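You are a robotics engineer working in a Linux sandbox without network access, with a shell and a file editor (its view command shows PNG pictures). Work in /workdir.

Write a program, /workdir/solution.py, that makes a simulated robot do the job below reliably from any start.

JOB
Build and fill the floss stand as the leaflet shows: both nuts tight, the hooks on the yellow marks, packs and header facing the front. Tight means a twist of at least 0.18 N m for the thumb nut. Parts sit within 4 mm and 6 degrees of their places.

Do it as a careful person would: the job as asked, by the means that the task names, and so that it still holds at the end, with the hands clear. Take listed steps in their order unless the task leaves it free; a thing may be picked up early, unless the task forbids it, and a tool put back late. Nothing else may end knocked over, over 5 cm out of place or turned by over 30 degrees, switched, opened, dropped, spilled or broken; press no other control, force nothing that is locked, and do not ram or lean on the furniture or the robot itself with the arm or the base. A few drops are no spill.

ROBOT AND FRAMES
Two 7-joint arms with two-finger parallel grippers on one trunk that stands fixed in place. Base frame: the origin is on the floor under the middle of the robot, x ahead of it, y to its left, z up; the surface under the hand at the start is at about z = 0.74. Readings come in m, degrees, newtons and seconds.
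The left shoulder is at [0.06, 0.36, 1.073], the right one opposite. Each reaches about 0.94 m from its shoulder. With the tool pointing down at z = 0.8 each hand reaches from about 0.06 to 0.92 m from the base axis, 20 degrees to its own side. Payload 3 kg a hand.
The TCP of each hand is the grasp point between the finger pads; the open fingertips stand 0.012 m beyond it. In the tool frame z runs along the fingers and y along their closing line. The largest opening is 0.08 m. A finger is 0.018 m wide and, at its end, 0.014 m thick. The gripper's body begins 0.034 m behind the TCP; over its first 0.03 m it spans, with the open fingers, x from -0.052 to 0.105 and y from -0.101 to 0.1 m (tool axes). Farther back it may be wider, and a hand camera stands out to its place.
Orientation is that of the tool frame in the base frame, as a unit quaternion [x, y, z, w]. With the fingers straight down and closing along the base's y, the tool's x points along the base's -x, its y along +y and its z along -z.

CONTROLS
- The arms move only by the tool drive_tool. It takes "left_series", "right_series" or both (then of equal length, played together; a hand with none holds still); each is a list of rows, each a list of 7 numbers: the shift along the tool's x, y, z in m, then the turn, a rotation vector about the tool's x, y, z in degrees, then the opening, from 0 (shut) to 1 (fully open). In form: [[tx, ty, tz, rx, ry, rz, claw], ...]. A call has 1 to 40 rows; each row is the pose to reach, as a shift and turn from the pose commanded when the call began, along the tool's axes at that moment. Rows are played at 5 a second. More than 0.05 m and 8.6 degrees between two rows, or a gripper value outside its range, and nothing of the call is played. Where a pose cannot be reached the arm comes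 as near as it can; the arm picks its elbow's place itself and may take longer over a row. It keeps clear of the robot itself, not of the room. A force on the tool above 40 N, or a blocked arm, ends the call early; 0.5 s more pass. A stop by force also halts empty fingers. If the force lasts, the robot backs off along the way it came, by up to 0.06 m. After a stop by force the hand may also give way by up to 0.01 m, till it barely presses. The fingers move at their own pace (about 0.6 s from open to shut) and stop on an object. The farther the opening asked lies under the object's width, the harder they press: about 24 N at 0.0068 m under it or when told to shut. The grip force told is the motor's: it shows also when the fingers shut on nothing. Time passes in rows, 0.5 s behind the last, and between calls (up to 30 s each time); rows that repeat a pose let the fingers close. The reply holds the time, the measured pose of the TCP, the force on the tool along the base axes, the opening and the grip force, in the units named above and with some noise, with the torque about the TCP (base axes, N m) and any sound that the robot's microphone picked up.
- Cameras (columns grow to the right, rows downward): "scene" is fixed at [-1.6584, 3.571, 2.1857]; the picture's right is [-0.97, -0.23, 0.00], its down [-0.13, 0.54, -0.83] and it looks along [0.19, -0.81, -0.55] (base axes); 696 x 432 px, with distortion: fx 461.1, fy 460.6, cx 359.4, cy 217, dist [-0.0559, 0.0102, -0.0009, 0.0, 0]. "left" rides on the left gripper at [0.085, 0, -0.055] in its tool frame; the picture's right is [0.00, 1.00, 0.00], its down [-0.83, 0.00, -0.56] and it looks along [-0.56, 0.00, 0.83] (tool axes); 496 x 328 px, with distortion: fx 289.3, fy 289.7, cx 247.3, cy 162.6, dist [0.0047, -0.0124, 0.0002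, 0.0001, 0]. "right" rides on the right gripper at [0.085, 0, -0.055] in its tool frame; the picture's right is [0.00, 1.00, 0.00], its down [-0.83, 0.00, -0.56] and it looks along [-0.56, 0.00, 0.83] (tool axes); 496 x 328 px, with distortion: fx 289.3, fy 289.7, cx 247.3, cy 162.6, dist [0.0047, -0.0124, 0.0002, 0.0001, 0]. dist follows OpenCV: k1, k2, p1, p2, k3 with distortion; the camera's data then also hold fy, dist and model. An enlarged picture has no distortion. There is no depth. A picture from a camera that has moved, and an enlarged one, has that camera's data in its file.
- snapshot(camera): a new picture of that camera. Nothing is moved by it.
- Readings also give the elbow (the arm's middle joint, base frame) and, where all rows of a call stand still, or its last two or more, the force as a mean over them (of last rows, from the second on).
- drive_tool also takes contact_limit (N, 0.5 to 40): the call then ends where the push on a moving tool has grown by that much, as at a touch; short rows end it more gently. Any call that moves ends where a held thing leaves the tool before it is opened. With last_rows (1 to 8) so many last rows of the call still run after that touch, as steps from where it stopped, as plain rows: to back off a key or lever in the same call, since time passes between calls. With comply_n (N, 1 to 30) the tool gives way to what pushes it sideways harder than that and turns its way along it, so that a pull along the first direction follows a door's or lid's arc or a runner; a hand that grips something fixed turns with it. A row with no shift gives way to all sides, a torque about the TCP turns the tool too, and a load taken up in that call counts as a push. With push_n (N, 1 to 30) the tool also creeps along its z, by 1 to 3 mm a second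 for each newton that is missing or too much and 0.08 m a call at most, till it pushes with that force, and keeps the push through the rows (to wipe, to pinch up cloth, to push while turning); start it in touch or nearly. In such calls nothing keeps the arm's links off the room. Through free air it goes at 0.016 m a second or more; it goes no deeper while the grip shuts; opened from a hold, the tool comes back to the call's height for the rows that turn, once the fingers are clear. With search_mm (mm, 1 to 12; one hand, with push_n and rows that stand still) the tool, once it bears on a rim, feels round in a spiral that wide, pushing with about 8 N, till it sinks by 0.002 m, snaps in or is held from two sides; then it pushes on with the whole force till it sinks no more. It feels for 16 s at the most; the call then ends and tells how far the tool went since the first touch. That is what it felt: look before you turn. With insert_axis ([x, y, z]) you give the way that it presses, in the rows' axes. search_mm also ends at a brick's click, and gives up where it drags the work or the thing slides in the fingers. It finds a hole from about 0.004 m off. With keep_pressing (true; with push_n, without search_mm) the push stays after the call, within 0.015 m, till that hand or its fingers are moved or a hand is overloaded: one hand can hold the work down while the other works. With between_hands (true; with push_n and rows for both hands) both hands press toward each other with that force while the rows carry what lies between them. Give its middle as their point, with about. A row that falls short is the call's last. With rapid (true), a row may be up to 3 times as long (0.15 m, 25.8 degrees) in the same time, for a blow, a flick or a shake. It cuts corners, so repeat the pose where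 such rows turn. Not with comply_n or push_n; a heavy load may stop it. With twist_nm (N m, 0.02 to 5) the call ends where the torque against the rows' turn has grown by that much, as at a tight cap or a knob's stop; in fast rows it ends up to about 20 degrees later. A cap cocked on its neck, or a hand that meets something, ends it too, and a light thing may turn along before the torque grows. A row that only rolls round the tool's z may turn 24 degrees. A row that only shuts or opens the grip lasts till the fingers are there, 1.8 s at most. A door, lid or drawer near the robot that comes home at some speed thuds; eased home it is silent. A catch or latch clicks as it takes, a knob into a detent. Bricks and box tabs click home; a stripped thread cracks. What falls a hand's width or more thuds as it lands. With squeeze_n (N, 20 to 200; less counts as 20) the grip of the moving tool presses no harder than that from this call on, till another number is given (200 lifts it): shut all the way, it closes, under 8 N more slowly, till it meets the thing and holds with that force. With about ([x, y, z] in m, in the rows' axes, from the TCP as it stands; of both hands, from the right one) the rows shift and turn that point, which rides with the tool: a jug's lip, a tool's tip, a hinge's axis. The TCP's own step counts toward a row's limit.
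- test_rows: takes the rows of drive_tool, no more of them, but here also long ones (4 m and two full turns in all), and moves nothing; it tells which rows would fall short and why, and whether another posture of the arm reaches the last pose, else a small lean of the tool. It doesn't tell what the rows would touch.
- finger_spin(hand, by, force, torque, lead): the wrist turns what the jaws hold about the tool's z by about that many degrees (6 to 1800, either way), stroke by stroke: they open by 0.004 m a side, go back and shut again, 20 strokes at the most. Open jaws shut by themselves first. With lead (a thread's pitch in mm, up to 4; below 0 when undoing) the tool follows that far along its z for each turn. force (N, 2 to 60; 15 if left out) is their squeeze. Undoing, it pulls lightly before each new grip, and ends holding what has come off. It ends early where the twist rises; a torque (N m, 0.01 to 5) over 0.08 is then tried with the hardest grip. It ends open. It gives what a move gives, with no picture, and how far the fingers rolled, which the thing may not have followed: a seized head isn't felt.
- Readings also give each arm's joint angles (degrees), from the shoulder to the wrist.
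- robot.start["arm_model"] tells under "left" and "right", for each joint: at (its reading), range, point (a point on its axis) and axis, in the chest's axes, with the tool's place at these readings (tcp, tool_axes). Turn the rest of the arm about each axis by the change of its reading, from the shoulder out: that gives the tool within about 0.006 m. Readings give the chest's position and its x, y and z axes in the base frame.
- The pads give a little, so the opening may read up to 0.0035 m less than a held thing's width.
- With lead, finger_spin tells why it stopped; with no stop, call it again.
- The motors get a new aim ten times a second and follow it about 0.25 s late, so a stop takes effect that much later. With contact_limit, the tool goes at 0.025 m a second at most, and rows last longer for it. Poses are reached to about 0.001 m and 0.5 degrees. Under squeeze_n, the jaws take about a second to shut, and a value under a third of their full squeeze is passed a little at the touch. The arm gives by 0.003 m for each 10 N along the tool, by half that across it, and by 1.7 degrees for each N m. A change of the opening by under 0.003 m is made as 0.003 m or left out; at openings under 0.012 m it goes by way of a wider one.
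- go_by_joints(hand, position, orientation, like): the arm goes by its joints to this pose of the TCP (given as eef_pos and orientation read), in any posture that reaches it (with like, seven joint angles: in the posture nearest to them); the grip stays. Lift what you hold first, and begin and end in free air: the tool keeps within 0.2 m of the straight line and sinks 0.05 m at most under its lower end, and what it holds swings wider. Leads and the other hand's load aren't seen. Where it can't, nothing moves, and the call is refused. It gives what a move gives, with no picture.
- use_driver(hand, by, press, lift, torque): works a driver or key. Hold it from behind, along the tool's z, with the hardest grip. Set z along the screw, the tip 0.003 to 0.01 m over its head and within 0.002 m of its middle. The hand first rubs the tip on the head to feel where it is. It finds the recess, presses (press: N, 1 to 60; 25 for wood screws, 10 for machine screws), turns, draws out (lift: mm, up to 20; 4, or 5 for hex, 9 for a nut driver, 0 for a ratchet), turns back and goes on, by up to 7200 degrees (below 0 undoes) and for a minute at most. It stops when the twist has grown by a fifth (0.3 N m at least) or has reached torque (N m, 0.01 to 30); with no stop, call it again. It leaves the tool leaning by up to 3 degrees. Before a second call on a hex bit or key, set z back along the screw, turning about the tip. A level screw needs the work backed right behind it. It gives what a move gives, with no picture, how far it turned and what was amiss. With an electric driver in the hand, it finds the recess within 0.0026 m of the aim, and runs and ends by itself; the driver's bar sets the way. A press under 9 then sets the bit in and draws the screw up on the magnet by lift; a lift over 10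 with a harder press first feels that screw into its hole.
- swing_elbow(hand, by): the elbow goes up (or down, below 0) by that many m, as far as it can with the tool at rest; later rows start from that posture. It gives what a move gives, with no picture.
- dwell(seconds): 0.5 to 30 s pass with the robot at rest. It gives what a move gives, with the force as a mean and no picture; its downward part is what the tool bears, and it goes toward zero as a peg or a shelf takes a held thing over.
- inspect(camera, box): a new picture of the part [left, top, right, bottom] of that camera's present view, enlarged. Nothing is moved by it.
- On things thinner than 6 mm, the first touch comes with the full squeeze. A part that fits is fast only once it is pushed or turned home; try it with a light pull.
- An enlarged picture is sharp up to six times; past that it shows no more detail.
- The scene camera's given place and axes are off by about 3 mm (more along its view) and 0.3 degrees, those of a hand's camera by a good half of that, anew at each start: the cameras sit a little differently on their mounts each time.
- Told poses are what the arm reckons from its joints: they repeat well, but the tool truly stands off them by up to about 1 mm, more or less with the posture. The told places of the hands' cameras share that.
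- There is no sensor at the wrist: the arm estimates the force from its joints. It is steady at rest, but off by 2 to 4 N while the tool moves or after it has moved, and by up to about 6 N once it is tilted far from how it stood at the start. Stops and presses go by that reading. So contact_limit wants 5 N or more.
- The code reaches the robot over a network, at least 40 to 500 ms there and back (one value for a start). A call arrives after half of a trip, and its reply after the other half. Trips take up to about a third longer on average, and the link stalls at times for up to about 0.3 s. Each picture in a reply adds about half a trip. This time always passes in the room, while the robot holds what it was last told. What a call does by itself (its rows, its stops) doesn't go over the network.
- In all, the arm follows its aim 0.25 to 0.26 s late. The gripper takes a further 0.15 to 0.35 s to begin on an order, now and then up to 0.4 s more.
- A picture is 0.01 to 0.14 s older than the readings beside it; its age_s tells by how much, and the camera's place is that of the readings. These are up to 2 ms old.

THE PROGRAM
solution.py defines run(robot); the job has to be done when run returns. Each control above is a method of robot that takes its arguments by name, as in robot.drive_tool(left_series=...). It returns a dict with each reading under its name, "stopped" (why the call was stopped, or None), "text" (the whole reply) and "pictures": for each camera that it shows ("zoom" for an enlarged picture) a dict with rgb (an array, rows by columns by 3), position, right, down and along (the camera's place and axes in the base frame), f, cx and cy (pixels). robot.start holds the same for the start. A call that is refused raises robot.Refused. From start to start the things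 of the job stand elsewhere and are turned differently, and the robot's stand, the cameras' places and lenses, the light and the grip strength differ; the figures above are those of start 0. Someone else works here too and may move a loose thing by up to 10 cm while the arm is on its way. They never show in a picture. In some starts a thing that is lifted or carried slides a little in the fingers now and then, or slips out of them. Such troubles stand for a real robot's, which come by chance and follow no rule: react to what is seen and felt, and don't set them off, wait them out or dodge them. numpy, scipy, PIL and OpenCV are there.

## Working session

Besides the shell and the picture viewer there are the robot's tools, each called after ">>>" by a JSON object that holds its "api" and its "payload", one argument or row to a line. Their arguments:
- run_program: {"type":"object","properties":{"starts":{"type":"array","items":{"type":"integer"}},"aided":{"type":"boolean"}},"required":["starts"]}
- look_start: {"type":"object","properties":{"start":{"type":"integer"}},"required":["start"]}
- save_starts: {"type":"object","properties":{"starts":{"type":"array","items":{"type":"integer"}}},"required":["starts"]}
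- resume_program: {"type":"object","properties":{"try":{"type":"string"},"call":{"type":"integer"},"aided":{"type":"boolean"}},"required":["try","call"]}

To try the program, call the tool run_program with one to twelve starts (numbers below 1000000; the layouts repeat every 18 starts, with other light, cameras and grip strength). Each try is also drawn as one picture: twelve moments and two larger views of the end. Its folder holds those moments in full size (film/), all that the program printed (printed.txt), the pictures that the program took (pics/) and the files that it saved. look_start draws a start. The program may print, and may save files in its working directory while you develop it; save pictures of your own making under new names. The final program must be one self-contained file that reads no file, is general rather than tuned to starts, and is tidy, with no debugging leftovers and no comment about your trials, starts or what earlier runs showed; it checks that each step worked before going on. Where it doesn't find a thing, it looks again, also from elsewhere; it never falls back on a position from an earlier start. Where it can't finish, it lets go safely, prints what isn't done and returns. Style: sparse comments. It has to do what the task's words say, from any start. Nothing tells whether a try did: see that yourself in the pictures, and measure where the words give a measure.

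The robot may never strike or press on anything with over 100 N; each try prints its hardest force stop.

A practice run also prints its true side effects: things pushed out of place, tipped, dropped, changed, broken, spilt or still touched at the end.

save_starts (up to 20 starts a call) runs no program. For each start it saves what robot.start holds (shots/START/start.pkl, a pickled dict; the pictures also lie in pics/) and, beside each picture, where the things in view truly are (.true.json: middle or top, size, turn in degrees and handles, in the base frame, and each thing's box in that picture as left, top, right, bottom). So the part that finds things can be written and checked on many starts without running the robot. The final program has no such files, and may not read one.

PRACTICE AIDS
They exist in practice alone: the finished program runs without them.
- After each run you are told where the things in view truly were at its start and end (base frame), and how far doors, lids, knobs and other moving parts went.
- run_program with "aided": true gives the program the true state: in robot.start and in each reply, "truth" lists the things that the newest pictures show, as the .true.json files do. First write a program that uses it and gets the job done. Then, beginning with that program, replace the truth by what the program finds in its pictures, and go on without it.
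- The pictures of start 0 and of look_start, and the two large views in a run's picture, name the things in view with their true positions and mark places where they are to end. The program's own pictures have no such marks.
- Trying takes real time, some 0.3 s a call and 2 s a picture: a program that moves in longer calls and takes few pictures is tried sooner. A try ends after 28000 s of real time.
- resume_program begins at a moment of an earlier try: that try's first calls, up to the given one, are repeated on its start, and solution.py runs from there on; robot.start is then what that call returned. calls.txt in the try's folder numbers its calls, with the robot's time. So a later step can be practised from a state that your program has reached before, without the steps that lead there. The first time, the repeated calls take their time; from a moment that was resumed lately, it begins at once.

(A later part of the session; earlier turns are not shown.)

```bash
cd /workdir; cat vis.py
```

```text
from collections import namedtuple
from contextlib import suppress
from functools import cached_property, lru_cache
from itertools import compress, permutations, product

import cv2
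import numpy as np
from numpy.linalg import inv
from scipy.spatial.transform import Rotation, Slerp

MM = 0.001
BINS = 12
COLOURS = ("dark", "pale", "white", "green", "yellow", "pink", "blue")


def unit(v):
    v = np.asarray(v, float)
    return v / np.maximum(np.linalg.norm(v, axis=-1, keepdims=True), 1e-12)


def pose(p=(0, 0, 0), R=None):
    T = np.eye(4)
    T[:3, 3] = p
    if R is not None:
        T[:3, :3] = R
    return T


def turn(axis, degrees):
    return pose(R=Rotation.from_euler(axis, degrees, degrees=True).as_matrix())


def shift(x=0.0, y=0.0, z=0.0):
    return pose(np.array([x, y, z]) * MM)


def twist(d):
    return pose(d[:3], Rotation.from_rotvec(d[3:]).as_matrix())


def untwist(T):
    return np.r_[T[:3, 3], Rotation.from_matrix(T[:3, :3]).as_rotvec()]


def apply(T, P):
    return np.asarray(P) @ T[:3, :3].T + T[:3, 3]


def aim(yaw=0.0, pitch=0.0):
    """The tool's turn: fingers down, tipped toward the heading yaw by pitch."""
    return turn("ZY", [yaw, 180 - pitch])


def heading(T):
    return np.degrees(np.arctan2(T[1, 0], T[0, 0]))


def raised(T, mm):
    return shift(z=mm) @ T


def both(half, middle=0.0):
    return (middle - half, middle + half)


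def apart(A, B):
    """The distance (mm) and the angle (degrees) between two poses."""
    d = untwist(inv(A) @ B)
    return np.array([np.linalg.norm(d[:3]) / MM, np.degrees(np.linalg.norm(d[3:]))])


def cross(a, b):
    return np.array([a[1] * b[2] - a[2] * b[1], a[2] * b[0] - a[0] * b[2], a[0] * b[1] - a[1] * b[0]])


def angle(a, b, axis):
    return np.degrees(np.arctan2(cross(a, b) @ axis, a @ b))


def wrapped(degrees, middle=0.0):
    return (degrees - middle + 180) % 360 + middle - 180


class Shape:
    """Edges, solids and coloured spots of a rigid part, given in mm."""

    def __init__(self):
        self.edges, self.solids, self.corners, self.spots = [], [], [], []

    def line(self, a, b, radius=0.0):
        self.edges.append(np.r_[a, b, radius] * MM)
        return self

    def loop(self, points):
        for a, b in zip(points, np.roll(points, 1, axis=0)):
            self.line(a, b)
        return self

    def rect(self, x, y, z):
        spans = [np.broadcast_to(s, 2) for s in (x, y, z)]
        first = next(i for i in range(3) if spans[i][0] != spans[i][1])
        return self.loop([[spans[i][a if i == first else b] for i in range(3)]
                          for a, b in ((0, 0), (1, 0), (1, 1), (0, 1))])

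    def rod(self, a, b, radius):
        return self.line(a, b, radius).line(a, b, -radius)

    def solid(self, x, y, z):
        limits = np.r_[x[1], y[1], z[1], -x[0], -y[0], -z[0]] * MM
        self.solids.append(np.c_[np.vstack([np.eye(3), -np.eye(3)]), limits])
        self.corners += [np.array(p) * MM for p in product(x, y, z)]
        return self

    def box(self, x, y, z, foot=True):
        self.solid(x, y, z).rect(x, y, z[1])
        if foot:
            self.rect(x, y, z[0])
        for a in x:
            for b in y:
                self.line((a, b, z[0]), (a, b, z[1]))
        return self

    def drum(self, radius, z, sides=24):
        ring = np.array([[np.cos(a), np.sin(a), 0] for a in np.arange(sides) * 2 * np.pi / sides])
        walls = np.c_[unit(ring + np.roll(ring, 1, axis=0)), np.full(sides, radius * np.cos(np.pi / sides) * MM)]
        self.solids.append(np.vstack([walls, [0, 0, 1, z[1] * MM], [0, 0, -1, -z[0] * MM]]))
        for height in z:
            self.loop(ring * radius + [0, 0, height])
        return self.rod((0, 0, z[0]), (0, 0, z[1]), radius)

    def paint(self, colour, xs, ys, zs):
        self.spots += [(colour, np.array([x, y, z]) * MM)
                       for x in np.ravel(xs) for y in np.ravel(ys) for z in np.ravel(zs)]
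        return self

    def add(self, other, T=np.eye(4)):
        self.edges += [np.r_[apply(T, e[:3]), apply(T, e[3:6]), e[6]] for e in other.edges]
        for s in other.solids:
            normals = s[:, :3] @ T[:3, :3].T
            self.solids.append(np.c_[normals, s[:, 3] + normals @ T[:3, 3]])
        self.corners += [apply(T, p) for p in other.corners]
        self.spots += [(colour, apply(T, p)) for colour, p in other.spots]
        return self

    @cached_property
    def dots(self):
        lines = [np.linspace(e[:3], e[3:6], int(np.linalg.norm(e[:3] - e[3:6]) / 0.012) + 2) for e in self.edges]
        return np.unique(np.vstack(lines + self.corners).round(5), axis=0)

    @cached_property
    def ball(self):
        middle = (self.dots.min(0) + self.dots.max(0)) / 2
        return middle, np.linalg.norm(self.dots - middle, axis=1).max()

    def laid(self, R, point):
        """The pose, turned like R, with the middle above the point and the lowest edge at its height."""
        R = pose(R=R[:3, :3])
        return pose(point - np.r_[apply(R, self.ball[0])[:2], apply(R, self.dots)[:, 2].min()]) @ R

    def distance(self, Ts, P):
        """For each of the poses, about how far the nearest of the points lies from the solids."""
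        P = P @ Ts[:, :3, :3].transpose(0, 2, 1) + Ts[:, None, :3, 3]
        P = P.astype(np.float32).transpose(0, 2, 1)
        return np.min([(s[:, :3] @ P - s[:, 3:]).max(1).min(1) for s in map(np.float32, self.solids)], axis=0)

    def hides(self, T, P, eye):
        P, eye = apply(inv(T), P), apply(inv(T), eye)
        hidden = np.zeros(len(P), bool)
        for s in self.solids:
            outside = (eye @ s[:, :3].T >= s[:, 3]).any(-1)
            room = s[:, 3] - 0.12 * MM - P @ s[:, :3].T
            rate = (eye - P) @ s[:, :3].T
            t = room / np.where(np.abs(rate) < 1e-12, 1e-12, rate)
            enter = np.where(rate < -1e-12, t, 0).max(1).clip(0)
            hidden |= outside & (enter < np.where(rate >= -1e-12, t, 1).min(1).clip(None, 1))
        return hidden


def clearance(shape, Ts, obstacles, most=0.05):
    """For each of its poses, about how far the shape is from the obstacles, up to most."""
    Ts = np.asarray(Ts)
    gaps = np.full(len(Ts), most)
    middle, radius = shape.ball
    for other, T in obstacles:
        between = inv(T) @ Ts
        near = other.distance(between, middle[None]) < radius + most
        if near.any():
            found = np.minimum(other.distance(between[near], shape.dots), shape.distance(inv(between[near]), other.dots))
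            gaps[near] = np.minimum(gaps[near], found)
    return gaps


def fall(shape, T, obstacles, floor):
    """How far (up to 20 mm) the shape's middle could sink from this pose, if it may tip as well."""
    middle, radius = apply(T, shape.ball[0]), shape.ball[1]
    tips = [np.zeros(3), *(1.5 * np.array([np.cos(a), np.sin(a), 0]) / radius for a in np.arange(8) * np.pi / 4)]
    poses = np.array([pose(middle - (0, 0, depth)) @ twist(np.r_[0, 0, 0, tip * min(depth, radius / 3)]) @ pose(-middle) @ T
                      for tip in tips for depth in np.arange(11) * 2 * MM])
    gaps = np.c_[clearance(shape, poses, obstacles), (poses[:, 2, :3] @ shape.dots.T).min(1) + poses[:, 2, 3] - floor]
    free = (gaps > gaps[0].clip(None, 0) - 0.5 * MM).all(1).reshape(len(tips), -1)
    return 2 * MM * (free.cumprod(1).sum(1).max() - 1)


class View:
    """A picture with its camera's pose (axes: right, down, along)."""

    def __init__(self, picture, T, blockers=()):
        self.T = T
        self.f, self.centre = picture["f"], np.array([picture["cx"], picture["cy"]])
        self.rgb = picture["rgb"]
        self.size = np.array(self.rgb.shape[1::-1])
        self.image = cv2.GaussianBlur(self.rgb.astype(np.float32), (0, 0), 0.8)
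        self.blockers = list(blockers)
        self.maps = {}

    def project(self, P):
        q = (P - self.T[:3, 3]) @ self.T[:3, :3]
        return q[..., :2] / np.maximum(q[..., 2:], 1e-3) * self.f + self.centre

    def sees(self, P, things, margin=3):
        uv = self.project(P)
        seen = ((uv > margin) & (uv < self.size - 1 - margin)).all(-1)
        for shape, T in [*things, *self.blockers]:
            seen[seen] = ~shape.hides(T, P[seen], self.T[:3, 3])
        return seen

    def outline(self, shape, T, others=(), gap=5.0, margin=3):
        """Visible points on the edges, their normals in the picture and their edges' numbers."""
        E = np.array(shape.edges)
        A, B = apply(T, E[:, :3]), apply(T, E[:, 3:6])
        length = np.linalg.norm(self.project(A) - self.project(B), axis=1)
        counts = np.clip(np.round(length / gap), length > 1.5, 150).astype(int)
        edge = np.repeat(np.arange(len(E)), counts)
        t = (np.arange(len(edge)) - np.repeat(np.cumsum(counts) - counts, counts) + 0.5) / counts[edge]
        along = unit(B - A)[edge]
        P = A[edge] + t[:, None] * (B - A)[edge]
        P += E[edge, 6:] * unit(np.cross(along, P - self.T[:3, 3]))
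        seen = self.sees(P, [(shape, T), *others], margin)
        P, along, edge = P[seen], along[seen], edge[seen]
        d = unit(self.project(P + along * 1e-4) - self.project(P))
        return P, np.c_[-d[:, 1], d[:, 0]], edge

    def edge_maps(self, slack):
        """For each direction, how surely an edge lies within slack pixels."""
        if 0 not in self.maps:
            image = cv2.GaussianBlur(self.image, (0, 0), 0.8)
            level = image.mean(2, keepdims=True) + 40
            gx, gy = (cv2.Sobel(image, cv2.CV_32F, *d) / 8 / level for d in ((1, 0), (0, 1)))
            xx, xy, yy = (cv2.GaussianBlur(m.mean(2), (0, 0), 0.7) for m in (gx * gx, gx * gy, gy * gy))
            strength = np.sqrt(np.hypot(xx - yy, 2 * xy))
            floor = 3 * np.median(strength) + 0.003
            angle = 0.5 * np.arctan2(2 * xy, xx - yy)
            sure = strength ** 2 / (strength ** 2 + floor ** 2) * (0.6 + 0.4 * strength / (strength + 4 * floor))
            self.maps[0] = np.array([sure * np.cos(angle - k * np.pi / BINS) ** 12 for k in range(BINS)], np.float32)
        slack = int(round(slack))
        if slack not in self.maps:
            disc = cv2.getStructuringElement(cv2.MORPH_ELLIPSE, (2 * slack + 1,) * 2)
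            self.maps[slack] = np.array([cv2.GaussianBlur(cv2.dilate(cv2.blur(m, (3, 3)), disc), (0, 0), 0.5 * slack)
                                         for m in self.maps[0]])
        return self.maps[slack]

    def ignore(self, things):
        """Wipes the edges of the things off the edge maps, and edges in a tangle."""
        known = np.zeros((BINS, *self.rgb.shape[:2]), np.uint8)
        for shape, T in things:
            P, normal, _ = self.outline(shape, T, things, gap=2.0)
            u, v = np.rint(self.project(P)).astype(int).T
            for k in (-1, 0, 1):
                known[(direction_bins(normal) + k) % BINS, v, u] = 1
        known = np.array([cv2.dilate(m, np.ones((7, 7), np.uint8)) for m in known])
        tangle = cv2.blur(self.edge_maps(2).min(0), (21, 21))
        self.maps = {0: self.maps[0] * (1 - 0.8 * known) / (1 + 8 * tangle)}

    def colour_maps(self):
        """How well each pixel fits each of COLOURS, after balancing on the grey table."""
        if "colour" not in self.maps:
            pixels = self.image[::4, ::4].reshape(-1, 3)
            grey = np.ptp(pixels, axis=1) < 0.35 * pixels.max(1)
            r, g, b = np.moveaxis(self.image / np.median(pixels[grey], axis=0) + 0.03, 2, 0)
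            top = np.maximum(np.maximum(r, g), b)
            tint = 1 - np.minimum(np.minimum(r, g), b) / top
            margins = dict(dark=np.minimum(0.62 - top, 0.4 - tint), pale=np.minimum(top - 0.66, 0.3 - tint),
                           white=np.minimum(top - 1.13, 0.3 - tint),
                           green=1 - np.maximum(r, b) / g - 0.14, yellow=np.minimum(1 - b / g - 0.3, r / g - 0.9),
                           pink=np.minimum(1 - g / r - 0.2, b / g - 0.9), blue=1 - r / b - 0.3)
            self.maps["colour"] = np.array([np.clip(0.5 + margins[c] / 0.16, 0, 1) for c in COLOURS], np.float32)
        return self.maps["colour"]

    def lookup(self, maps, layers, P):
        uv = np.rint(self.project(P)).astype(int)
        inside = ((uv >= 0) & (uv < self.size)).all(-1)
        uv[~inside] = 0
        return maps[layers, uv[..., 1], uv[..., 0]] * inside

    def tint(self, shape, T, others=()):
        """How well the coloured spots of a shape agree with the picture."""
        layers = np.array([COLOURS.index(colour) for colour, _ in shape.spots], int)
        P = apply(T, np.reshape([p for _, p in shape.spots], (-1, 3)))
        seen = self.sees(P, [(shape, T), *others])
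        hits = self.lookup(self.colour_maps(), layers, P)
        return min((hits[seen & (layers == k)].mean() for k in set(layers[seen])), default=0.6)

    def match(self, P, normal, edge, reach):
        """Offsets (pixels) from the points to the picture's edges along their normals, and their weights."""
        steps = np.arange(-reach - 2, reach + 2.01, 0.5)
        line = self.project(P)[:, None] + steps[:, None] * normal[:, None]
        side = np.c_[normal[:, 1], -normal[:, 0]][:, None]
        profile = sum(cv2.remap(self.image, (line + k * side).astype(np.float32), None, cv2.INTER_LINEAR,
                                borderMode=cv2.BORDER_REPLICATE) for k in (-1.5, 0, 1.5)) / 3
        slope = profile[:, 2:] - profile[:, :-2]
        index = np.arange(len(P))
        near = [np.clip(index + k, 0, len(P) - 1) for k in (-1, 1)]
        slope = (slope + sum(slope[np.where(edge[n] == edge, n, index)] for n in near)) / 3
        g = np.sqrt((slope ** 2).mean(2))
        steps = steps[2:-2]
        left, mid, right = g[:, :-2], g[:, 1:-1], g[:, 2:]
        floor = 0.008 * (profile.mean((1, 2))[:, None] + 40)
        merit = (mid >= left) * (mid > right) * np.sqrt(np.maximum(mid / floor - 0.5, 0)) * np.exp(-(steps / reach) ** 2)
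        k = merit.argmax(1)
        a, b, c = left[index, k], mid[index, k], right[index, k]
        offset = steps[k] + 0.25 * (a - c) / np.minimum(a - 2 * b + c, -1e-6)
        weight = (merit[index, k] > 0) * b ** 2 / (b ** 2 + (1.5 * floor[:, 0]) ** 2)
        return np.clip(offset, -reach - 2, reach + 2), weight


def direction_bins(normal):
    return np.rint(np.arctan2(normal[:, 1], normal[:, 0]) / np.pi * BINS).astype(int) % BINS


def thinned(count, most):
    return np.unique(np.linspace(0, count - 1, min(count, most)).astype(int))


def jacobian(view, P, normal, frame):
    """Pixels that each point moves along its normal for a small twist of the frame."""
    axes = frame[:3, :3].T
    moves = np.concatenate([np.broadcast_to(axes[:, None], (3, *P.shape)),
                            np.cross(axes[:, None], P - frame[:3, 3])])
    return ((view.project(P + 1e-5 * moves) - view.project(P)) * normal).sum(2).T / 1e-5


def explore(shape, T, views, sigma, frame, others):
    """The twist of the frame that best lays the outline on the pictures' edges, by random search."""
    sets = []
    for view in views:
        P, normal, _ = view.outline(shape, T, others)
        if len(P) >= 5:
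            keep = thinned(len(P), 160)
            P, normal = P[keep], normal[keep]
            spread = np.linalg.norm(jacobian(view, P, normal, frame) * sigma, axis=1).mean()
            sets.append((view, apply(inv(frame), P), direction_bins(normal), spread))
    if not sets:
        return np.zeros(6)
    random = np.random.default_rng(0)
    best, scale = np.zeros((1, 6)), 1.3
    while True:
        tries = np.vstack([best, best[random.integers(len(best), size=1500)] + random.normal(size=(1500, 6)) * scale])
        d = tries * sigma
        R = frame[:3, :3] @ Rotation.from_rotvec(d[:, 3:]).as_matrix()
        origin = apply(frame, d[:, :3])
        score = -0.004 * (tries ** 2).sum(1)
        for view, local, bins, spread in sets:
            P = local @ R.transpose(0, 2, 1) + origin[:, None]
            maps = view.edge_maps(np.clip(0.2 * spread * scale, 1, 8))
            score += view.lookup(maps, bins, P).sum(1) / sum(len(s[1]) for s in sets)
        best = tries[np.argsort(-score)[:40]]
        if scale * max(s[3] for s in sets) < 2:
            return best[0] * sigma
        scale *= 0.5


def fit(shape, T, views, sigma, frame=None, others=(), wide=True):
    """Pose near T that the pictures show, and about the share of its edges that all of them show.

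    sigma is the doubt in T: mm along and degrees about the axes of frame (the part's own if None)."""
    frame = T if frame is None else frame
    sigma = np.maximum(sigma, 1e-4) * np.r_[[MM] * 3, [np.pi / 180] * 3]
    d = explore(shape, T, views, sigma, frame, others) if wide else np.zeros(6)
    rest = inv(frame) @ T
    shares = []
    for reach in (4, 3, 2, 2):
        here = frame @ twist(d)
        rows, shares = [], []
        for view in views:
            P, normal, edge = view.outline(shape, here @ rest, others, gap=3.0)
            if len(P) >= 8:
                offset, weight = view.match(P, normal, edge, reach)
                J = jacobian(view, P, normal, pose(here[:3, 3], frame[:3, :3]))
                rows.append(np.c_[J, offset, weight])
                shares.append((np.abs(offset) < 1.3) * np.minimum(1.25 * weight, 1))
        if not rows:
            return T, 0.0
        rows = np.vstack(rows)
        J, offset, weight = rows[:, :6], rows[:, 6], rows[:, 7]
        step = np.zeros(6)
        for _ in range(6):
            w = weight / (1 + ((J @ step - offset) / (0.35 * reach)) ** 2) ** 2 / 1.5 ** 2
            step = np.linalg.solve(J.T @ (J * w[:, None]) + np.diag(sigma ** -2), J.T @ (w * offset) - d / sigma ** 2)
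        d = d + step
    return frame @ twist(d) @ rest, np.sqrt(np.concatenate(shares).mean() * min(map(np.mean, shares)))


def search(shape, view, height, xs, ys, yaws, count=1):
    """Best upright poses of a shape within ranges of x and y, with their scores."""
    grid = np.array(np.meshgrid(np.arange(*xs, 4 * MM), np.arange(*ys, 4 * MM), [0.0])).reshape(3, -1).T
    middle = grid.mean(0)
    layers = np.array([COLOURS.index(colour) for colour, _ in shape.spots])
    spots = np.array([p for _, p in shape.spots])
    colours, edges = view.colour_maps(), view.edge_maps(2)
    found = []
    for yaw in yaws:
        T = pose(middle + [0, 0, height]) @ turn("z", yaw)
        hits = view.lookup(colours, layers, apply(T, spots) + (grid - middle)[:, None])
        tint = np.exp(np.mean([np.log(hits[:, layers == k].mean(1) + 0.02) for k in set(layers)], axis=0))
        for k in np.argsort(-tint)[:count * 40]:
            found.append((tint[k], pose(grid[k] - middle) @ T))
    scored = []
    for tint, T in sorted(found, key=lambda f: -f[0])[:300]:
        P, normal, _ = view.outline(shape, T, gap=4.0)
        if len(P) > 5:
            scored.append((tint * view.lookup(edges, direction_bins(normal), P).mean() ** 0.5, T))
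    best = []
    for score, T in sorted(scored, key=lambda s: -s[0]):
        if len(best) < count and all(np.linalg.norm(T[:3, 3] - B[:3, 3]) > 25 * MM for _, B in best):
            best.append((score, T))
    return best


def hunt(shape, poses, views, offsets, count):
    """Of the poses, each shifted by each of the offsets, those whose outline fits the pictures' edges best."""
    found = []
    for T in poses:
        score = np.ones(len(offsets))
        for view in views:
            P, normal, _ = view.outline(shape, T)
            keep = thinned(len(P), 50)
            hopeful = score >= np.quantile(score, 0.8)
            hits = view.lookup(view.edge_maps(3), direction_bins(normal[keep]), P[keep] + offsets[hopeful, None])
            score[hopeful] *= hits.sum(1) / (len(keep) + 2)
            score[~hopeful] = 0
        for _ in range(3):
            k = score.argmax()
            best = pose(offsets[k]) @ T
            found.append((score[k] * (0.3 + views[0].tint(shape, best)), best))
            score[np.linalg.norm(offsets - offsets[k], axis=1) < 30 * MM] = 0
    best = []
    for _, T in sorted(found, key=lambda f: -f[0]):
        if len(best) < count and all((apart(T, B) > (20, 14)).any() for B in best):
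            best.append(T)
    return best


def likeness(shape, T, views, others):
    """From 0 to 1, how well the shape at T explains new edges and colours in the pictures."""
    scores = []
    for view in views:
        P, normal, _ = view.outline(shape, T, others, gap=3.0)
        fresh = view.lookup(view.edge_maps(1), direction_bins(normal), P).sum() / (len(view.outline(shape, T, gap=3.0)[0]) + len(P) + 4) * 2
        scores.append(fresh * (0.4 + 0.6 * view.tint(shape, T, others)))
    return np.mean(scores)
```

```bash
cd /workdir; cat parts.py
```

```text
# The parts, in mm. In place on the stand, x runs to the back, y to the left and z up.

def base_shape():
    s = Shape().box((-105, 25), both(150), (0, 7.8)).rect((-99, -73.5), both(100.2), 7.8)
    for y in both(125):
        s.box(both(12), both(12, y), (7.8, 48)).rect(both(7.8), both(7.8, y), 48)
    s.paint("green", (-96, -76), np.linspace(-95, 95, 7), 8)
    return s.paint("pale", (-65, -30), np.linspace(-130, 130, 5), 8).paint("pale", -86, (-110, 110), 8)


def post_shape(foot=0):
    s = Shape().box(both(7.5), both(7.5), (foot, 140))
    return s.rod((0, 0, 140), (0, 0, 169.5), 2.93).solid(both(2), both(2), (140, 171))


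def bar_shape():
    s = Shape().box(both(8), both(140), (0, 20))
    for y in both(125):
        s.rect(both(3.6), both(3.6, y), 20)
    for y in (-75, 0, 75):
        s.rect(both(8), y - 12, (0, 20)).rect(both(8), y + 12, (0, 20)).paint("yellow", (-4, 4), (y - 7, y + 7), 20)
    for y in both(37.5):
        s.box((-4.8, -2.9), both(6, y), (20, 38), False).box((2.9, 4.8), both(6, y), (20, 38), False)
    return s.paint("green", (-4, 4), (-135, -112, -95, -55, -20, 20, 55, 95, 112, 135), 20)


def nut_shape():
    s = Shape().drum(13.8, (5, 16)).drum(7.5, (0, 5))
    s.loop([[3.4 * np.cos(a), 3.4 * np.sin(a), 16] for a in np.arange(8) * np.pi / 4])
    return s.paint("dark", (-7, 0, 7), (-7, 0, 7), 16).paint("dark", both(7), both(7), 4.9).paint("pale", (-28, 0, 28), (-24, 24), 10).paint("pale", (-28, 28), 0, 10)


def hook_shape():
    s = Shape().box((-10.5, -7.5), both(12), (2, 25), False).box((-10.5, 10.5), both(12), (0, 2), False)
    for sign in (-1, 1):
        s.solid(sorted((8.5 * sign, 10.5 * sign)), both(12), (-20, 0.5)).rect(10.5 * sign, both(12), (-20, 2))
        for y in both(12):
            s.line((8.5 * sign, y, 0), (8.5 * sign, y, -16))
    s.rod((-14, 0, WIRE_Z), WIRE_BEND, 2).rod(WIRE_BEND, WIRE_TIP, 2)
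    return s.line(WIRE_TIP - [0.5, 1.5, 0], WIRE_TIP - [0.5, -1.5, 0])


def pack_shape(colour):
    s = Shape().solid(both(0.4), both(28), (0, 112)).solid((-14.5, 0), both(22), (19, 70))
    for x in both(0.4):
        s.rect(x, both(28), (0, 112)).rect(x, both(8), (96, 104))
    s.paint(colour, -0.5, (-22, -14, 14, 22), (96, 102, 108)).paint(colour, -14.6, (-12, 12), (32, 58))
    return s.paint("white", 0.5, both(24), (10, 50, 90, 106)).paint("white", 0.5, 0, (4, 91))


def header_shape():
    s = Shape().box(both(1.25), both(90), (0, 80))
    s.paint("green", -1.3, np.linspace(-85, 85, 7), (36, 75)).paint("pale", -1.3, np.linspace(-85, 85, 7), 8)
    return s.paint("green", 1.3, np.linspace(-80, 80, 9), (8, 24, 56, 72))


def holder_shape(x, y, height):
    s = Shape().box(x, both(y), (0, height))
    s.paint("dark", x[0], np.linspace(5 - y, y - 5, 7), height / 2).paint("dark", x[0] + 5, (5 - y, y - 5), height)
    return s.paint("pale", x[0] - 10, np.linspace(-y, y, 5), 0).paint("pale", x[0] + 15, both(y + 14), 0)


def leaflet_shape():
    s = Shape().solid((0, 130), both(210), (0, 297)).rect(0, both(210), (0, 297)).rect(0, both(200), (6, 92))
    s.rect(0, (-178, -20), (9, 77)).rect(0, (-151, -47), (12, 25)).paint("green", 0, (-52, -80, -120, -146), 18)
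    s.paint("dark", 0, (-33, -166), 65).paint("pale", 0, (-192, -8, 30, 180), (20, 60))
    return Shape().add(s, shift(z=3) @ turn("y", 30))


def pad_shape(width):
    """The edges of the finger pads that the hand's own camera sees well."""
    s = Shape()
    for sign in (-1, 1):
        y = sign * (width / 2 + np.array([0, 1, 7, 8, 8.37, 9.33]))
        s.line((8.97, y[5], -3.8), (8.97, y[5], 9)).line((-7.5, y[4], -5.48), (8, y[4], -5.48))
        s.line((-8.53, y[1], -5.48), (-8.53, y[2], -5.48)).line((8.97, y[1], -5.48), (8.97, y[2], -5.48))
        s.line((5.89, y[1], 12), (5.89, y[3], 12)).line((-8.53, y[0], -4.3), (-8.53, y[0], 0.5))
    return s


@lru_cache
def hand_shape(width, play=0):
    """The hand, its fingers filling all that they sweep as they open by play."""
    s = Shape().box(both(21), both(101), (-60, -34)).box(both(29), both(101), (-105, -60)).box((-52, -20), both(18), (-90, -50))
    s.box((68, 108), both(16), (-90, -48)).box((20, 80), both(8), (-105, -68)).box(both(55), both(55), (-270, -105))
    for sign in (-1, 1):
        y = sign * (width / 2 + np.array([0, 5, 14 + play / 2, 26 + play / 2]))
        s.box(both(9), sorted(y[[0, 2]]), (-8, 12)).box(both(12), sorted(y[[1, 3]]), (-34, -8))
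    return s


Grasp = namedtuple("Grasp", "T thickness flaw lean", defaults=(0, np.eye(4)))


class Kind:
    """A sort of part: the best grasps, all places to pinch it, how it may lie and the turns that leave it the same.

    Its flips leave its outline the same but not its print. Its perches are how it may fall back into its holder.
    To slide it, the fingertips are put on one of its humps (a point and a radius); the first is at its centre of mass."""

    def __init__(self, name, shape, usual, pinches, rests, humps, symmetry=1, lift=30, flips=(), perches=()):
        self.name, self.shape, self.pinches, self.rests, self.humps, self.lift = name, shape, pinches, rests, humps, lift
        self.card = max(thickness for _, _, thickness, _ in pinches) < 3
        self.twins = [turn("z", 360 * k / symmetry) for k in range(symmetry)]
        self.flips, self.perches = flips, [np.eye(4), *perches]
        self.usual = [grasp._replace(T=twin @ grasp.T) for grasp in usual for twin in self.twins]

    @cached_property
    def lies(self):
        """Turns that it may have after a fall: its rests, also propped up at one end."""
        radius = self.shape.ball[1] / MM
        yaws = np.linspace(0, 360, int(np.clip(radius * 0.75, 12, 72)), endpoint=False)
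        tilts = [np.eye(4), *(turn(axis, angle) for axis in "xy" for angle in both(15))]
        return [turn("z", yaw) @ tilt @ rest for rest in self.rests for yaw in yaws for tilt in tilts]

    @cached_property
    def grasps(self):
        grasps = list(self.usual)
        for point, axis, thickness, flaw in self.pinches:
            frame = shift(*point) @ dict(x=turn("z", 90), y=np.eye(4), z=turn("x", 90))[axis]
            for back in (0, 4, 8, 12):
                poses = np.array([frame @ turn("YZ", [a, b]) @ shift(z=-back) for a in range(0, 360, 10) for b in (0, 180)])
                shut, wide = (clearance(hand_shape(thickness + more), poses, [(self.shape, np.eye(4))]) for more in (1, PLAY))
                grasps += [Grasp(twin @ T, thickness, 1 + flaw + back / 6)
                           for T in poses[(shut > 0.1 * MM) & (wide > 2.5 * MM)] for twin in self.twins]
        return grasps


TABLE_Z = 0.74
PLAY = 16  # how much wider than a part the fingers open
WIRE_Z, DROOP = -12.0, 2.2
WIRE_BEND, WIRE_TIP = np.array([-74.5, 0, WIRE_Z]), np.array([-86.7, 0, -7.5])
BASE, POST, BAR, NUT, HOOK, HEADER = base_shape(), post_shape(), bar_shape(), nut_shape(), hook_shape(), header_shape()
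LEAFLET = leaflet_shape()
POST_BLOCK = holder_shape(both(30), 60, 36).paint("dark", (-20, 20), (-52, 0, 52), 36)
HOOK_HOLDER = holder_shape((-42, 18), 95, 12).box(both(7.5), both(90), (12, 40)).paint("dark", 0, (-84, -31, 31, 84), 38)
PACK_HOLDER = holder_shape(both(30), 117.5, 20)
HEADER_HOLDER = holder_shape(both(25), 102.5, 20)
POST_SLOTS = [shift(0, y, 6) for y in (-33, 33)]
HOOK_SLOTS = [shift(0, y, 40.6) @ turn("y", -4) for y in (-62, 0, 62)]
PACK_SLOTS = [shift(-4.3, y, 4) @ turn("y", -1) for y in (-80, 0, 80)]
HEADER_SLOT = shift(0, 0, 4)
TABLE = Shape().solid((0, 750), both(695), (-740, -6)).line((0, -695, 0), (0, 695, 0))
TRUNK = Shape().box((-200, 180), both(520), (600, 735)).box((-60, 150), (270, 450), (735, 920)).box((-60, 150), (-450, -270), (735, 920))
FOREARM = Shape().box((-35, 260), both(110), (-58, 70)).box((-58, -35), both(100), both(35)).box((260, 440), both(70), (-60, 110))

POST_KIND = Kind("post", POST,
                 [Grasp(shift(z=127) @ aim(0, pitch), 15, flaw) for pitch, flaw in ((40, 0), (30, .3), (48, .5))],
                 [((0, 0, z), "y", 15, flaw) for z, flaw in ((125, 0), (100, 0), (60, 0), (25, 1))],
                 [turn("y", 90), np.eye(4)], [((0, 0, z), 7.5) for z in (72, 30, 120)], symmetry=4, lift=45)
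BAR_KIND = Kind("bar", BAR,
                [Grasp(shift(z=18) @ aim(90, pitch), 16, flaw) for pitch, flaw in ((8, 0), (0, .3), (18, .5))],
                [((0, y, 10), axis, thickness, y / 60) for y in (0, 70) for axis, thickness in (("x", 16), ("z", 20))],
                [np.eye(4), turn("y", 90)], [((0, y, 10), 10) for y in (0, -90, 90)], symmetry=2, lift=45)
NUT_KIND = Kind("nut", NUT,
                [Grasp(shift(z=17.5) @ aim(), 27)]
                + [Grasp(shift(z=17.5) @ turn("ZY", [swing, -tilt]) @ aim(yaw) @ shift(z=-tilt / 7), 27, tilt / 20)
                   for tilt in (12, 20, *range(26, 44, 2)) for swing in (0, 10, 20) for yaw in (0, 180)],
                [((0, 0, 10.5), "y", 27.3, 0)], [np.eye(4), turn("y", 90), turn("y", 180)], [((0, 0, 8), 8)], symmetry=12)
HOOK_KIND = Kind("hook", HOOK,
                 [Grasp(shift(-9, 0, 19) @ aim(yaw, pitch), 3, abs(pitch - 18) / 20) for pitch in (18, 22, 14, 6) for yaw in (-90, 90)],
                 [((-9, 0, 16), "x", 3, 0), ((0, 0, -6), "y", 24, 1),
                  *(((x, 0, WIRE_Z), axis, 4, 1) for x in (-32, -58) for axis in "yz")],
                 [turn("YX", [0, 90]), turn("YX", [0, -90]), turn("y", -5), turn("y", 90), turn("y", 203)], [((0, 0, -4), 12)], lift=35)
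PACK_COLOURS = ("green", "blue", "pink")  # from left to right, as on the leaflet
PACK_KINDS = [Kind(f"{colour} pack", pack_shape(colour),
                   [Grasp(shift(0, -19 * side, 113) @ aim(90 * side, pitch), 1, abs(pitch - 15) / 20) for pitch in (15, 8, 25) for side in (1, -1)],
                   [((0, y, z), "x", 1, 0.5) for y in both(21) for z in (104, 84, 8)],
                   [turn("y", 90), turn("y", -90)], [((-7, 0, 45), 7.5)], flips=[turn("z", 180)]) for colour in PACK_COLOURS]
HEADER_KIND = Kind("header", HEADER,
                   [Grasp(shift(0, y, 76) @ aim(yaw, pitch), 2.5, lean / 4 + abs(y) / 100 + abs(pitch - 15) / 30, turn("y", -lean))
                    for lean in (0, 3, 5, 7, 9, 11, 13, 16) for y in (0, -25, -50, 25) for pitch in (15, 8, 25) for yaw in (90, -90)],
                   [((0, y, z), "x", 2.5, 0) for y, z in ((0, 72), (0, 8), *product((-82, 82), (8, 40, 72)))],
                   [turn("y", 90), turn("y", -90)], [((0, y, z), 1.3) for y, z in ((0, 40), *product((-40, 40, -76, 76), (14, 40, 66)))],
                   flips=[shift(z=40) @ turn(axis, 180) @ shift(z=-40) for axis in "xyz"],
                   perches=[shift(0, y, 1440 / (182 - abs(y))) @ turn("x", np.sign(y) * 917 / (182 - abs(y))) for y in range(-72, 73, 16)])
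```

```bash
cd /workdir; cat arm.py
```

```text
UP = np.array([0.0, 0.0, 1.0])
MOUNT = shift(85, 0, -55) @ turn("y", -np.degrees(np.arctan2(85, 125))) @ turn("z", 90)
FULL_OPENING, DRAG_OPENING = 80, 8
SLIDE = 20  # how far (mm) a part may slide in the fingers and still be held
UPPER_ARM, LOWER_ARM, REACH = 0.3266, 0.3928, 0.7175


class Trouble(Exception):
    pass


class Thing:
    """Something in the room. It moves with its parent: a holder, the stand or a hand."""

    def __init__(self, name, shape, T, parent=None):
        self.name, self.shape, self.parent = name, shape, parent
        self.T = T

    @property
    def T(self):
        return self.parent.T @ self.local if self.parent else self.local

    @T.setter
    def T(self, T):
        self.local = inv(self.parent.T) @ T if self.parent else T

    def attach(self, parent, T):
        self.parent = parent
        self.T = T

    def root(self):
        return self.parent.root() if isinstance(self.parent, Thing) else self

    def at(self, x=0.0, y=0.0, z=0.0):
        return (self.T @ shift(x, y, z))[:3, 3]

    def middle(self):
        return apply(self.T, self.shape.ball[0])

    def dots(self, point, radius):
        dots = apply(self.T, self.shape.dots)
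        distances = np.linalg.norm(dots - point, axis=1)
        return dots[distances < max(radius, distances.min() + 15 * MM)]


class Part(Thing):
    def __init__(self, kind, T, holder=None):
        super().__init__(kind.name, kind.shape, T, holder)
        self.kind, self.holder, self.slot = kind, holder, self.local
        self.tight, self.misses = False, []

    def missed(self, T):
        """How often the fingers have failed to get it at about this pose."""
        return sum(np.linalg.norm(apply(T, self.shape.ball[0]) - point) < 25 * MM for point in self.misses)


def camera_pose(picture):
    axes = np.array([picture[k] for k in ("right", "down", "along")]).T
    return pose(picture["position"], Rotation.from_matrix(axes).as_matrix())


class Hand:
    def __init__(self, robot, side, table, things):
        self.robot, self.side, self.table, self.things = robot, side, table, things
        self.sign = 1 if side == "left" else -1
        self.shoulder = np.array([0.06, 0.36 * self.sign, 1.073])
        self.other, self.thickness, self.random = None, 0, np.random.default_rng(0)
        self.read(robot.start)
        self.opening = self.width
        self.mount = MOUNT
        self.offset = pose((self.T @ MOUNT)[:3, 3] - robot.start["pictures"][side]["position"])

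    @property
    def held(self):
        return next((thing for thing in self.things if thing.parent is self), None)

    def read(self, reply):
        self.T = pose(reply[self.side + "_eef_pos"], Rotation.from_quat(reply[self.side + "_orientation"]).as_matrix())
        self.aimed = self.T
        self.width = reply[self.side + "_width"] / MM
        self.joints = np.array(reply[self.side + "_joint angles"])
        return reply["stopped"] or ""

    def bearing(self, point):
        return np.degrees(np.arctan2(point[1] - self.shoulder[1], point[0] - self.shoulder[0]))

    def posture(self, T):
        """With the elbow up: the joint angles, the wrist's distance from the shoulder and the forearm's pose."""
        z = T[:3, 2]
        hub = T[:3, 3] - 0.207 * z - self.shoulder
        out = unit(hub - hub @ z * z)
        for _ in range(5):
            wrist = hub - 0.088 * out
            length = np.linalg.norm(wrist)
            slope = np.arccos(wrist[2] / length)
            upper, lower = (np.arccos(max(-1, min(1, (a * a + length ** 2 - b * b) / (2 * a * length))))
                            for a, b in ((UPPER_ARM, LOWER_ARM), (LOWER_ARM, UPPER_ARM)))
            ahead = unit(wrist * [1, 1, 0])
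            link, axis = (ahead * np.sin(a) + UP * np.cos(a) for a in (slope + lower, slope + lower + 0.211))
            across = axis - axis @ z * z
            out = unit(out + unit(across) * np.copysign(min(1, 4 * np.linalg.norm(across)), across @ out))
        hinge = cross(out, z)
        joints = np.r_[np.degrees([-self.sign * np.arctan2(ahead[1], ahead[0]), slope - upper - 0.255, 0, upper + lower + 0.466]),
                       angle(cross(UP, ahead), hinge, -self.sign * axis), angle(axis, z, hinge),
                       wrapped(angle(out, -T[:3, 0], -self.sign * z), -45)]
        up = unit(cross(-link, hinge))
        up *= np.copysign(1, up[2])
        return joints, length, pose(self.shoulder + wrist, np.c_[-link, cross(link, up), up])

    def strain(self, T):
        """Below 1 where the pose is in reach, and the lower the easier for the arm."""
        joints, length, _ = self.posture(T)
        shares = np.abs(joints[3:] - [0, 0, 72, -45]) / [165, 150, 97, 150]
        return max(*shares, (30 - joints[1]) / 50, 1 + 8 * (length - REACH + 0.003)) - 0.002 * (1 - shares[3])

    def body(self, T=None, width=None):
        T = self.T if T is None else T
        return [(hand_shape(round(width or self.width)), T), (FOREARM, self.posture(T)[2])]

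    def room(self, poses, shape=None, skipped=()):
        """For each pose, how far the arm and its load are from everything else. The load may have slid down."""
        poses, part = np.asarray(poses), self.held
        around = [(TRUNK, np.eye(4)), *((t.shape, t.T) for t in (self.table, *self.things) if t not in (part, *skipped))]
        if self.other not in skipped:
            around += self.other.body()
        gaps = [clearance(shape or hand_shape(round(self.width)), poses, around),
                clearance(FOREARM, [self.posture(T)[2] for T in poses], around)]
        if part and part not in skipped:
            gaps += [clearance(part.shape, poses @ part.local, around),
                     clearance(part.shape, raised(poses @ part.local, -SLIDE), around).clip(0) + 7 * MM]
        return np.min(gaps, axis=0)

    def leeway(self, poses, shape=None, skipped=()):
        """Like room, but -1 where a pose is out of reach or meets the table."""
        poses, shape = np.reshape(poses, (-1, 4, 4)), shape or hand_shape(round(self.width))
        x, z = ((inv(self.table.T) @ poses)[:, ::2] @ np.c_[shape.dots, np.ones(len(shape.dots))].T).swapaxes(0, 1)
        good = ((x < -1.2 * MM) | (z > 1.2 * MM)).all(1)
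        good[good] = [self.strain(T) < 1 for T in poses[good]]
        gaps = np.full(len(poses), -1.0)
        if good.any():
            gaps[good] = self.room(poses[good], shape, skipped)
        return gaps

    def effort(self, part, grasps, ways):
        """For each grasp, a cost of holding the part along its way and coming or going at the way's end."""
        tools = ways @ np.array([grasp.T for grasp in grasps])[:, None]
        thickness = np.array([round(grasp.thickness) for grasp in grasps])
        stages = [(tools[:, -1] @ shift(z=-back), PLAY) for back in (0, 25, 50)] + [(T, 0) for T in tools.swapaxes(0, 1)[:-1]]
        gaps, costs = np.ones(len(tools)), np.full(len(tools), np.inf)
        for (poses, play), width in product(stages, set(thickness)):
            some = (gaps > -2 * MM) & (thickness == width)
            gaps[some] = np.minimum(gaps[some], self.leeway(poses[some], hand_shape(width, play), (part, self.other)))
        for k in np.flatnonzero(gaps > -2 * MM):
            costs[k] = 6 * np.exp(-gaps[k] / (4 * MM)) + 3 * max(map(self.strain, tools[k])) ** 4
        return costs

    def turns(self, A, B, shares):
        """The tool's turns at shares of the way from A to B, with the joints turning evenly."""
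        first, last = (self.posture(T)[0] for T in (A, B))
        j = (first + np.outer([0, 1, *shares], last - first)).T
        R = (Rotation.from_euler("ZY", np.c_[-self.sign * j[0], j[1] + j[3]], degrees=True)
             * Rotation.from_euler("ZYZ", np.c_[-self.sign * j[4], j[5], -self.sign * j[6]], degrees=True))
        errors = (R[:2].inv() * Rotation.from_matrix([A[:3, :3], B[:3, :3]])).as_rotvec()
        return R[2:] * Rotation.from_rotvec(np.c_[1 - shares, shares] @ errors)

    def glide(self, goals, step):
        """Poses on straight lines through the goals."""
        poses = []
        for A, B in zip([self.aimed, *goals], goals):
            distance, sweep = apart(A, B)
            by_joints = sweep > 5 and np.abs(self.posture(A)[0] - self.posture(B)[0]).max() > 25
            if by_joints:
                R = self.turns(A, B, np.linspace(0, 1, 31))
                sweep = 30 * np.degrees((R[:-1].inv() * R[1:]).magnitude().max())
            shares = np.linspace(0, 1, 1 + int(np.ceil(max(distance * MM / step, sweep / 7) - 1e-6)))[1:]
            if len(shares):
                R = self.turns(A, B, shares) if by_joints else Slerp([0, 1], Rotation.from_matrix([A[:3, :3], B[:3, :3]]))(shares)
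                poses += map(pose, A[:3, 3] + np.outer(shares, B[:3, 3] - A[:3, 3]), R.as_matrix())
        return poses or [self.aimed]

    def play(self, poses, **options):
        """Drives through the poses and tells whether a touch ended the move."""
        for first in range(0, len(poses), 24):
            some = poses[first:first + 24]
            moves = [untwist(inv(self.aimed) @ T) for T in some]
            rows = [np.r_[d[:3], np.degrees(d[3:]), min(self.opening / FULL_OPENING, 1)].tolist() for d in moves]
            stopped = self.read(self.robot.drive_tool(**{self.side + "_series": rows}, **options))
            part = self.held
            if part and ("left the tool" in stopped or self.width < self.thickness - 3):
                self.lose()
                raise Trouble(f"the {part.name} slipped out of the fingers")
            if "as much as was asked" in stopped:
                return True
            short = "push_n" not in options and (apart(self.T, some[-1]) > (12, 3)).any()
            if stopped and "left the tool" not in stopped or short:
                raise Trouble(f"the {self.side} hand was held up ({stopped or 'it fell short'})")
            # The joints stick a little, so only part of the miss is taken as an error of the aim.
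            self.aimed = some[-1] @ twist(0.4 * untwist(inv(some[-1]) @ self.T))
        return False

    def lose(self):
        part = self.held
        part.attach(None, part.T)
        self.things.remove(part)

    def go(self, *goals, step=0.02, **options):
        return self.play(self.glide(goals, step), **options)

    def feel(self, *goals, force=8, step=0.004):
        """Moves till a touch and tells whether there was one. The force reading drifts, so a light touch has to recur."""
        poses, last = self.glide(goals, step), None
        while self.play(poses, contact_limit=force):
            if force > 6 or last is not None and apart(self.T, last)[0] < 2:
                return True
            last = self.T
            poses = poses[np.argmin([apart(last, T).sum() for T in poses]) + 1:] or poses[-1:]
        return False

    def drag(self, tool, shifts):
        """Puts the fingertips on a thing at the tool's pose and draws it through the shifts."""
        self.open(DRAG_OPENING)
        self.visit(raised(tool, 8) @ shift(z=-35))
        if not self.feel(raised(tool, 8), raised(tool, -9), force=5, step=0.003):
            raise Trouble(f"the {self.side} hand's fingertips felt nothing")
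        self.play([pose(offset) @ self.T for offset in [(0, 0, 0), *shifts]],
                  push_n=7, insert_axis=(-self.T[2, :3]).tolist(), contact_limit=18)
        self.aimed = self.T
        self.go(raised(self.T, 8), raised(self.T, 8) @ shift(z=-35), step=0.008)

    def grope(self, force):
        """Pushes along the tool and feels round in a small spiral till the held part sinks."""
        self.read(self.robot.drive_tool(**{self.side + "_series": [[0] * 7]}, push_n=force, search_mm=3))

    def settle(self, goal):
        for _ in range(3):
            if (apart(self.T, goal) > (0.45, 0.35)).any():
                self.go(goal, step=0.004)

    def open(self, width):
        if abs(width - self.opening) > 1:
            self.opening = width
            self.play([self.aimed])

    def release(self, T=None):
        """Opens and backs off; a part that this hand held is left at T."""
        if self.held:
            self.held.attach(None, T)
        self.aimed = self.T
        self.open(self.thickness + PLAY)
        self.go(self.aimed @ shift(z=-50), step=0.012)

    def toll(self, way):
        """The length of a way. It counts for more where the load would fall far, or near the table's edge."""
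        stations = np.array([self.T, *way])
        cost = sum(apart(A, B).sum() for A, B in zip(stations, way)) * MM
        if self.held:
            points = (inv(self.table.T) @ stations @ self.held.local @ pose(self.held.shape.ball[0]))[:, :3, 3]
            x, _, z = np.linspace(points[:-1], points[1:], 8).T
            cost += np.linalg.norm(np.diff(points, axis=0), axis=1) @ (15 * z + 8 * np.exp(-x.clip(0) / 0.06)).mean(1)
        return cost

    def route(self, goal):
        """Stations on a way to the goal that stays in reach and keeps clear of everything."""
        ends = np.array([self.T, goal])
        end_gaps = self.room(ends)
        most_strain = max(1.025, self.strain(self.T) + 0.01)
        ways = []
        for back, rise, pull in product((0, 0.07), (0, 0.03, 0.06, 0.1, 0.15, 0.2, 0.26, 0.33), (0, 0.06, 0.15)):
            level = ends[:, 2, 3].min() + rise
            a, b = ends @ pose((0, 0, -back))
            vias = [pose(np.r_[pull * unit(self.shoulder - T[:3, 3])[:2], max(level - T[2, 3], 0)]) @ T for T in (a, b)]
            ways += [[a, *middle, b, goal] for middle in (vias, vias[:1], vias[1:])]
        for spread in np.linspace(0.02, 0.08, 200 if self.held else 30):
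            offsets = self.random.normal((-0.3, 0, 0), 1, (2, 3)) * spread
            offsets[0, 2] = abs(offsets[0, 2])
            ways.append([*(pose(offset) @ T for offset, T in zip(offsets, ends)), goal])
        best, least = None, np.inf
        for toll, way in sorted(zip(map(self.toll, ways), ways), key=lambda item: item[0]):
            if toll > least - 0.05:
                break
            poses = np.array(self.glide(way, 0.015))
            # Near its ends the way cannot be roomier than they are.
            near = (end_gaps - 0.002 + 0.2 * np.linalg.norm(poses[:, None, :3, 3] - ends[:, :3, 3], axis=2)).min(1)
            gap, cost = 1.0, toll
            for k in range(min(4, len(poses))):
                if cost < least:
                    gaps = self.room(poses[k::4])
                    gap = gaps[gaps < near[k::4]].min(initial=gap) if max(map(self.strain, poses[k::4])) < most_strain else 0
                    cost = toll + 5 * np.exp(-gap / 0.0055) if gap > 0.004 else np.inf
            if cost < least:
                best, least = way, cost
        if best is None:
            raise Trouble(f"the {self.side} hand has no free way")
        return best

    def travel(self, goal):
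        if (apart(self.T, goal) > (2, 1)).any():
            self.play(self.glide(self.route(goal), 0.025 if self.held else 0.04))

    def straighten(self, most):
        """Brings the elbow back up where it has wandered off to the side; tells how far a joint was off."""
        like = self.posture(self.T)[0]
        drift = np.abs(self.joints - like).max()
        if not self.held and 15 < drift < most:
            with suppress(self.robot.Refused):
                self.read(self.robot.go_by_joints(hand=self.side, position=self.T[:3, 3].tolist(), like=like.tolist(),
                                                  orientation=Rotation.from_matrix(self.T[:3, :3]).as_quat().tolist()))
        return drift

    def visit(self, goal):
        """Travels to the goal with the elbow up; a large change of posture is made away from the work."""
        self.travel(goal)
        if self.straighten(70) >= 70 and abs(self.joints[2]) > 60:
            self.park()
            self.travel(goal)

    def withdraw(self):
        """Frees the empty fingers after a mishap."""
        self.aimed = self.T
        if self.opening < self.thickness or self.room([self.T])[0] < 15 * MM:
            self.open(max(self.opening, self.thickness + PLAY))
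            for T in (self.T @ shift(z=-50), raised(self.T, 50)):
                if self.leeway([T])[0] > 0:
                    return self.feel(T, force=15, step=0.005)

    def park(self):
        self.travel(pose((0.68, 0.46 * self.sign, 1.1)) @ aim())
        self.straighten(360)

    def vantage(self, point, yaw, pitch, distance):
        """The tool's pose that has the point in the middle of its camera's picture."""
        return pose(point) @ aim(yaw, pitch) @ pose(R=MOUNT[:3, :3]) @ pose((0, 0, -distance)) @ inv(MOUNT)

    def views(self, point, field, yaw, pitch, distance, sides=(0,)):
        """Pictures of the point from about that direction, the camera so many mm to the side for each."""
        self.other.park()
        poses = np.array([[self.vantage(point, yaw + a, pitch + b, distance + c) @ shift(y=side) for side in sides]
                          for c, b, a in product((0, 0.05, 0.1, 0.2), (0, -10, 10, 25), (0, -12, 12, -25, 25))])
        gaps = self.leeway(poses).reshape(len(poses), -1).min(1)
        if gaps.max() < 5 * MM:
            raise Trouble(f"the {self.side} hand finds no place to look from")
        views = []
        for T in sorted(poses[np.argmax(np.minimum(gaps, 20 * MM))], key=lambda T: apart(self.T, T)[0]):
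            self.visit(T)
            views.append(self.photo(point, field))
        return views

    def vantages(self, point, subjects, whim):
        """Two poses that show the most of the subjects (things, each with points on it) from different sides."""
        poses = np.array([self.vantage(point, self.bearing(point) + yaw, pitch, distance)
                          for distance, pitch, yaw in product((0.35, 0.4, 0.47), (20, 30, 40), range(-90, 91, 15))])
        poses = poses[self.leeway(poses) > 20 * MM]
        if not len(poses):
            raise Trouble(f"the {self.side} hand finds no place to look from")
        eyes = (poses @ MOUNT)[:, :3, 3]
        worth = np.linalg.norm(eyes - point, axis=1) ** -0.5 * (1 - 0.3 * np.array([*map(self.strain, poses)]) ** 4)
        worth *= self.random.uniform(1 - whim, 1, len(worth))
        for subject, dots in subjects:
            dots = dots[thinned(len(dots), 40)]
            P, origins = np.tile(dots, (len(eyes), 1)), np.repeat(eyes, len(dots), axis=0)
            covers = [(t.shape, t.T) for t in self.things if t is not subject] + self.other.body()
            hidden = np.any([shape.hides(T, P, origins) for shape, T in covers], axis=0)
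            worth *= 1.02 - hidden.reshape(len(eyes), -1).mean(1)
        rays = unit(eyes - point)
        spread = np.linalg.norm(np.cross(rays[:, None], rays), axis=2).clip(0.05, 0.8)
        pair = np.unravel_index(np.argmax(np.outer(worth, worth) * spread), spread.shape)
        return sorted(poses[list(pair)], key=lambda T: apart(self.T, T).sum())

    def zoom(self, box):
        picture = self.robot.inspect(camera=self.side, box=[int(round(b)) for b in box])["pictures"]["zoom"]
        tool = self.offset @ camera_pose(picture) @ inv(MOUNT)
        return View(picture, tool @ self.mount, [self.body()[0], self.other.body()[0]])

    def photo(self, point=None, field=None):
        """A picture of a field so many mm wide around the point, or of the whole view."""
        size = np.array([496, 324])
        if field is None:
            return self.zoom([0, 0, *size])
        q = apply(inv(self.T @ self.mount), point)
        half = size / 2 * np.clip(field * MM / q[2] * 289 / size[0], 1 / 6, 1)
        middle = np.clip(q[:2] / q[2] * 289 + size / 2, half, size - half)
        return self.zoom([*(middle - half), *(middle + half)])

    def calibrate(self):
        """Finds how the camera sits on its mount from the open fingers in its picture."""
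        views = [self.zoom(box) for box in ((70, 225, 190, 328), (310, 225, 430, 328))]
        for view in views:
            view.T, view.blockers = MOUNT, []
        T, quality = fit(pad_shape(self.width), np.eye(4), views, (1.3, 1.3, 3, 0.15, 0.15, 0.15), frame=MOUNT)
        if quality > 0.5:
            self.mount = inv(T) @ MOUNT
```

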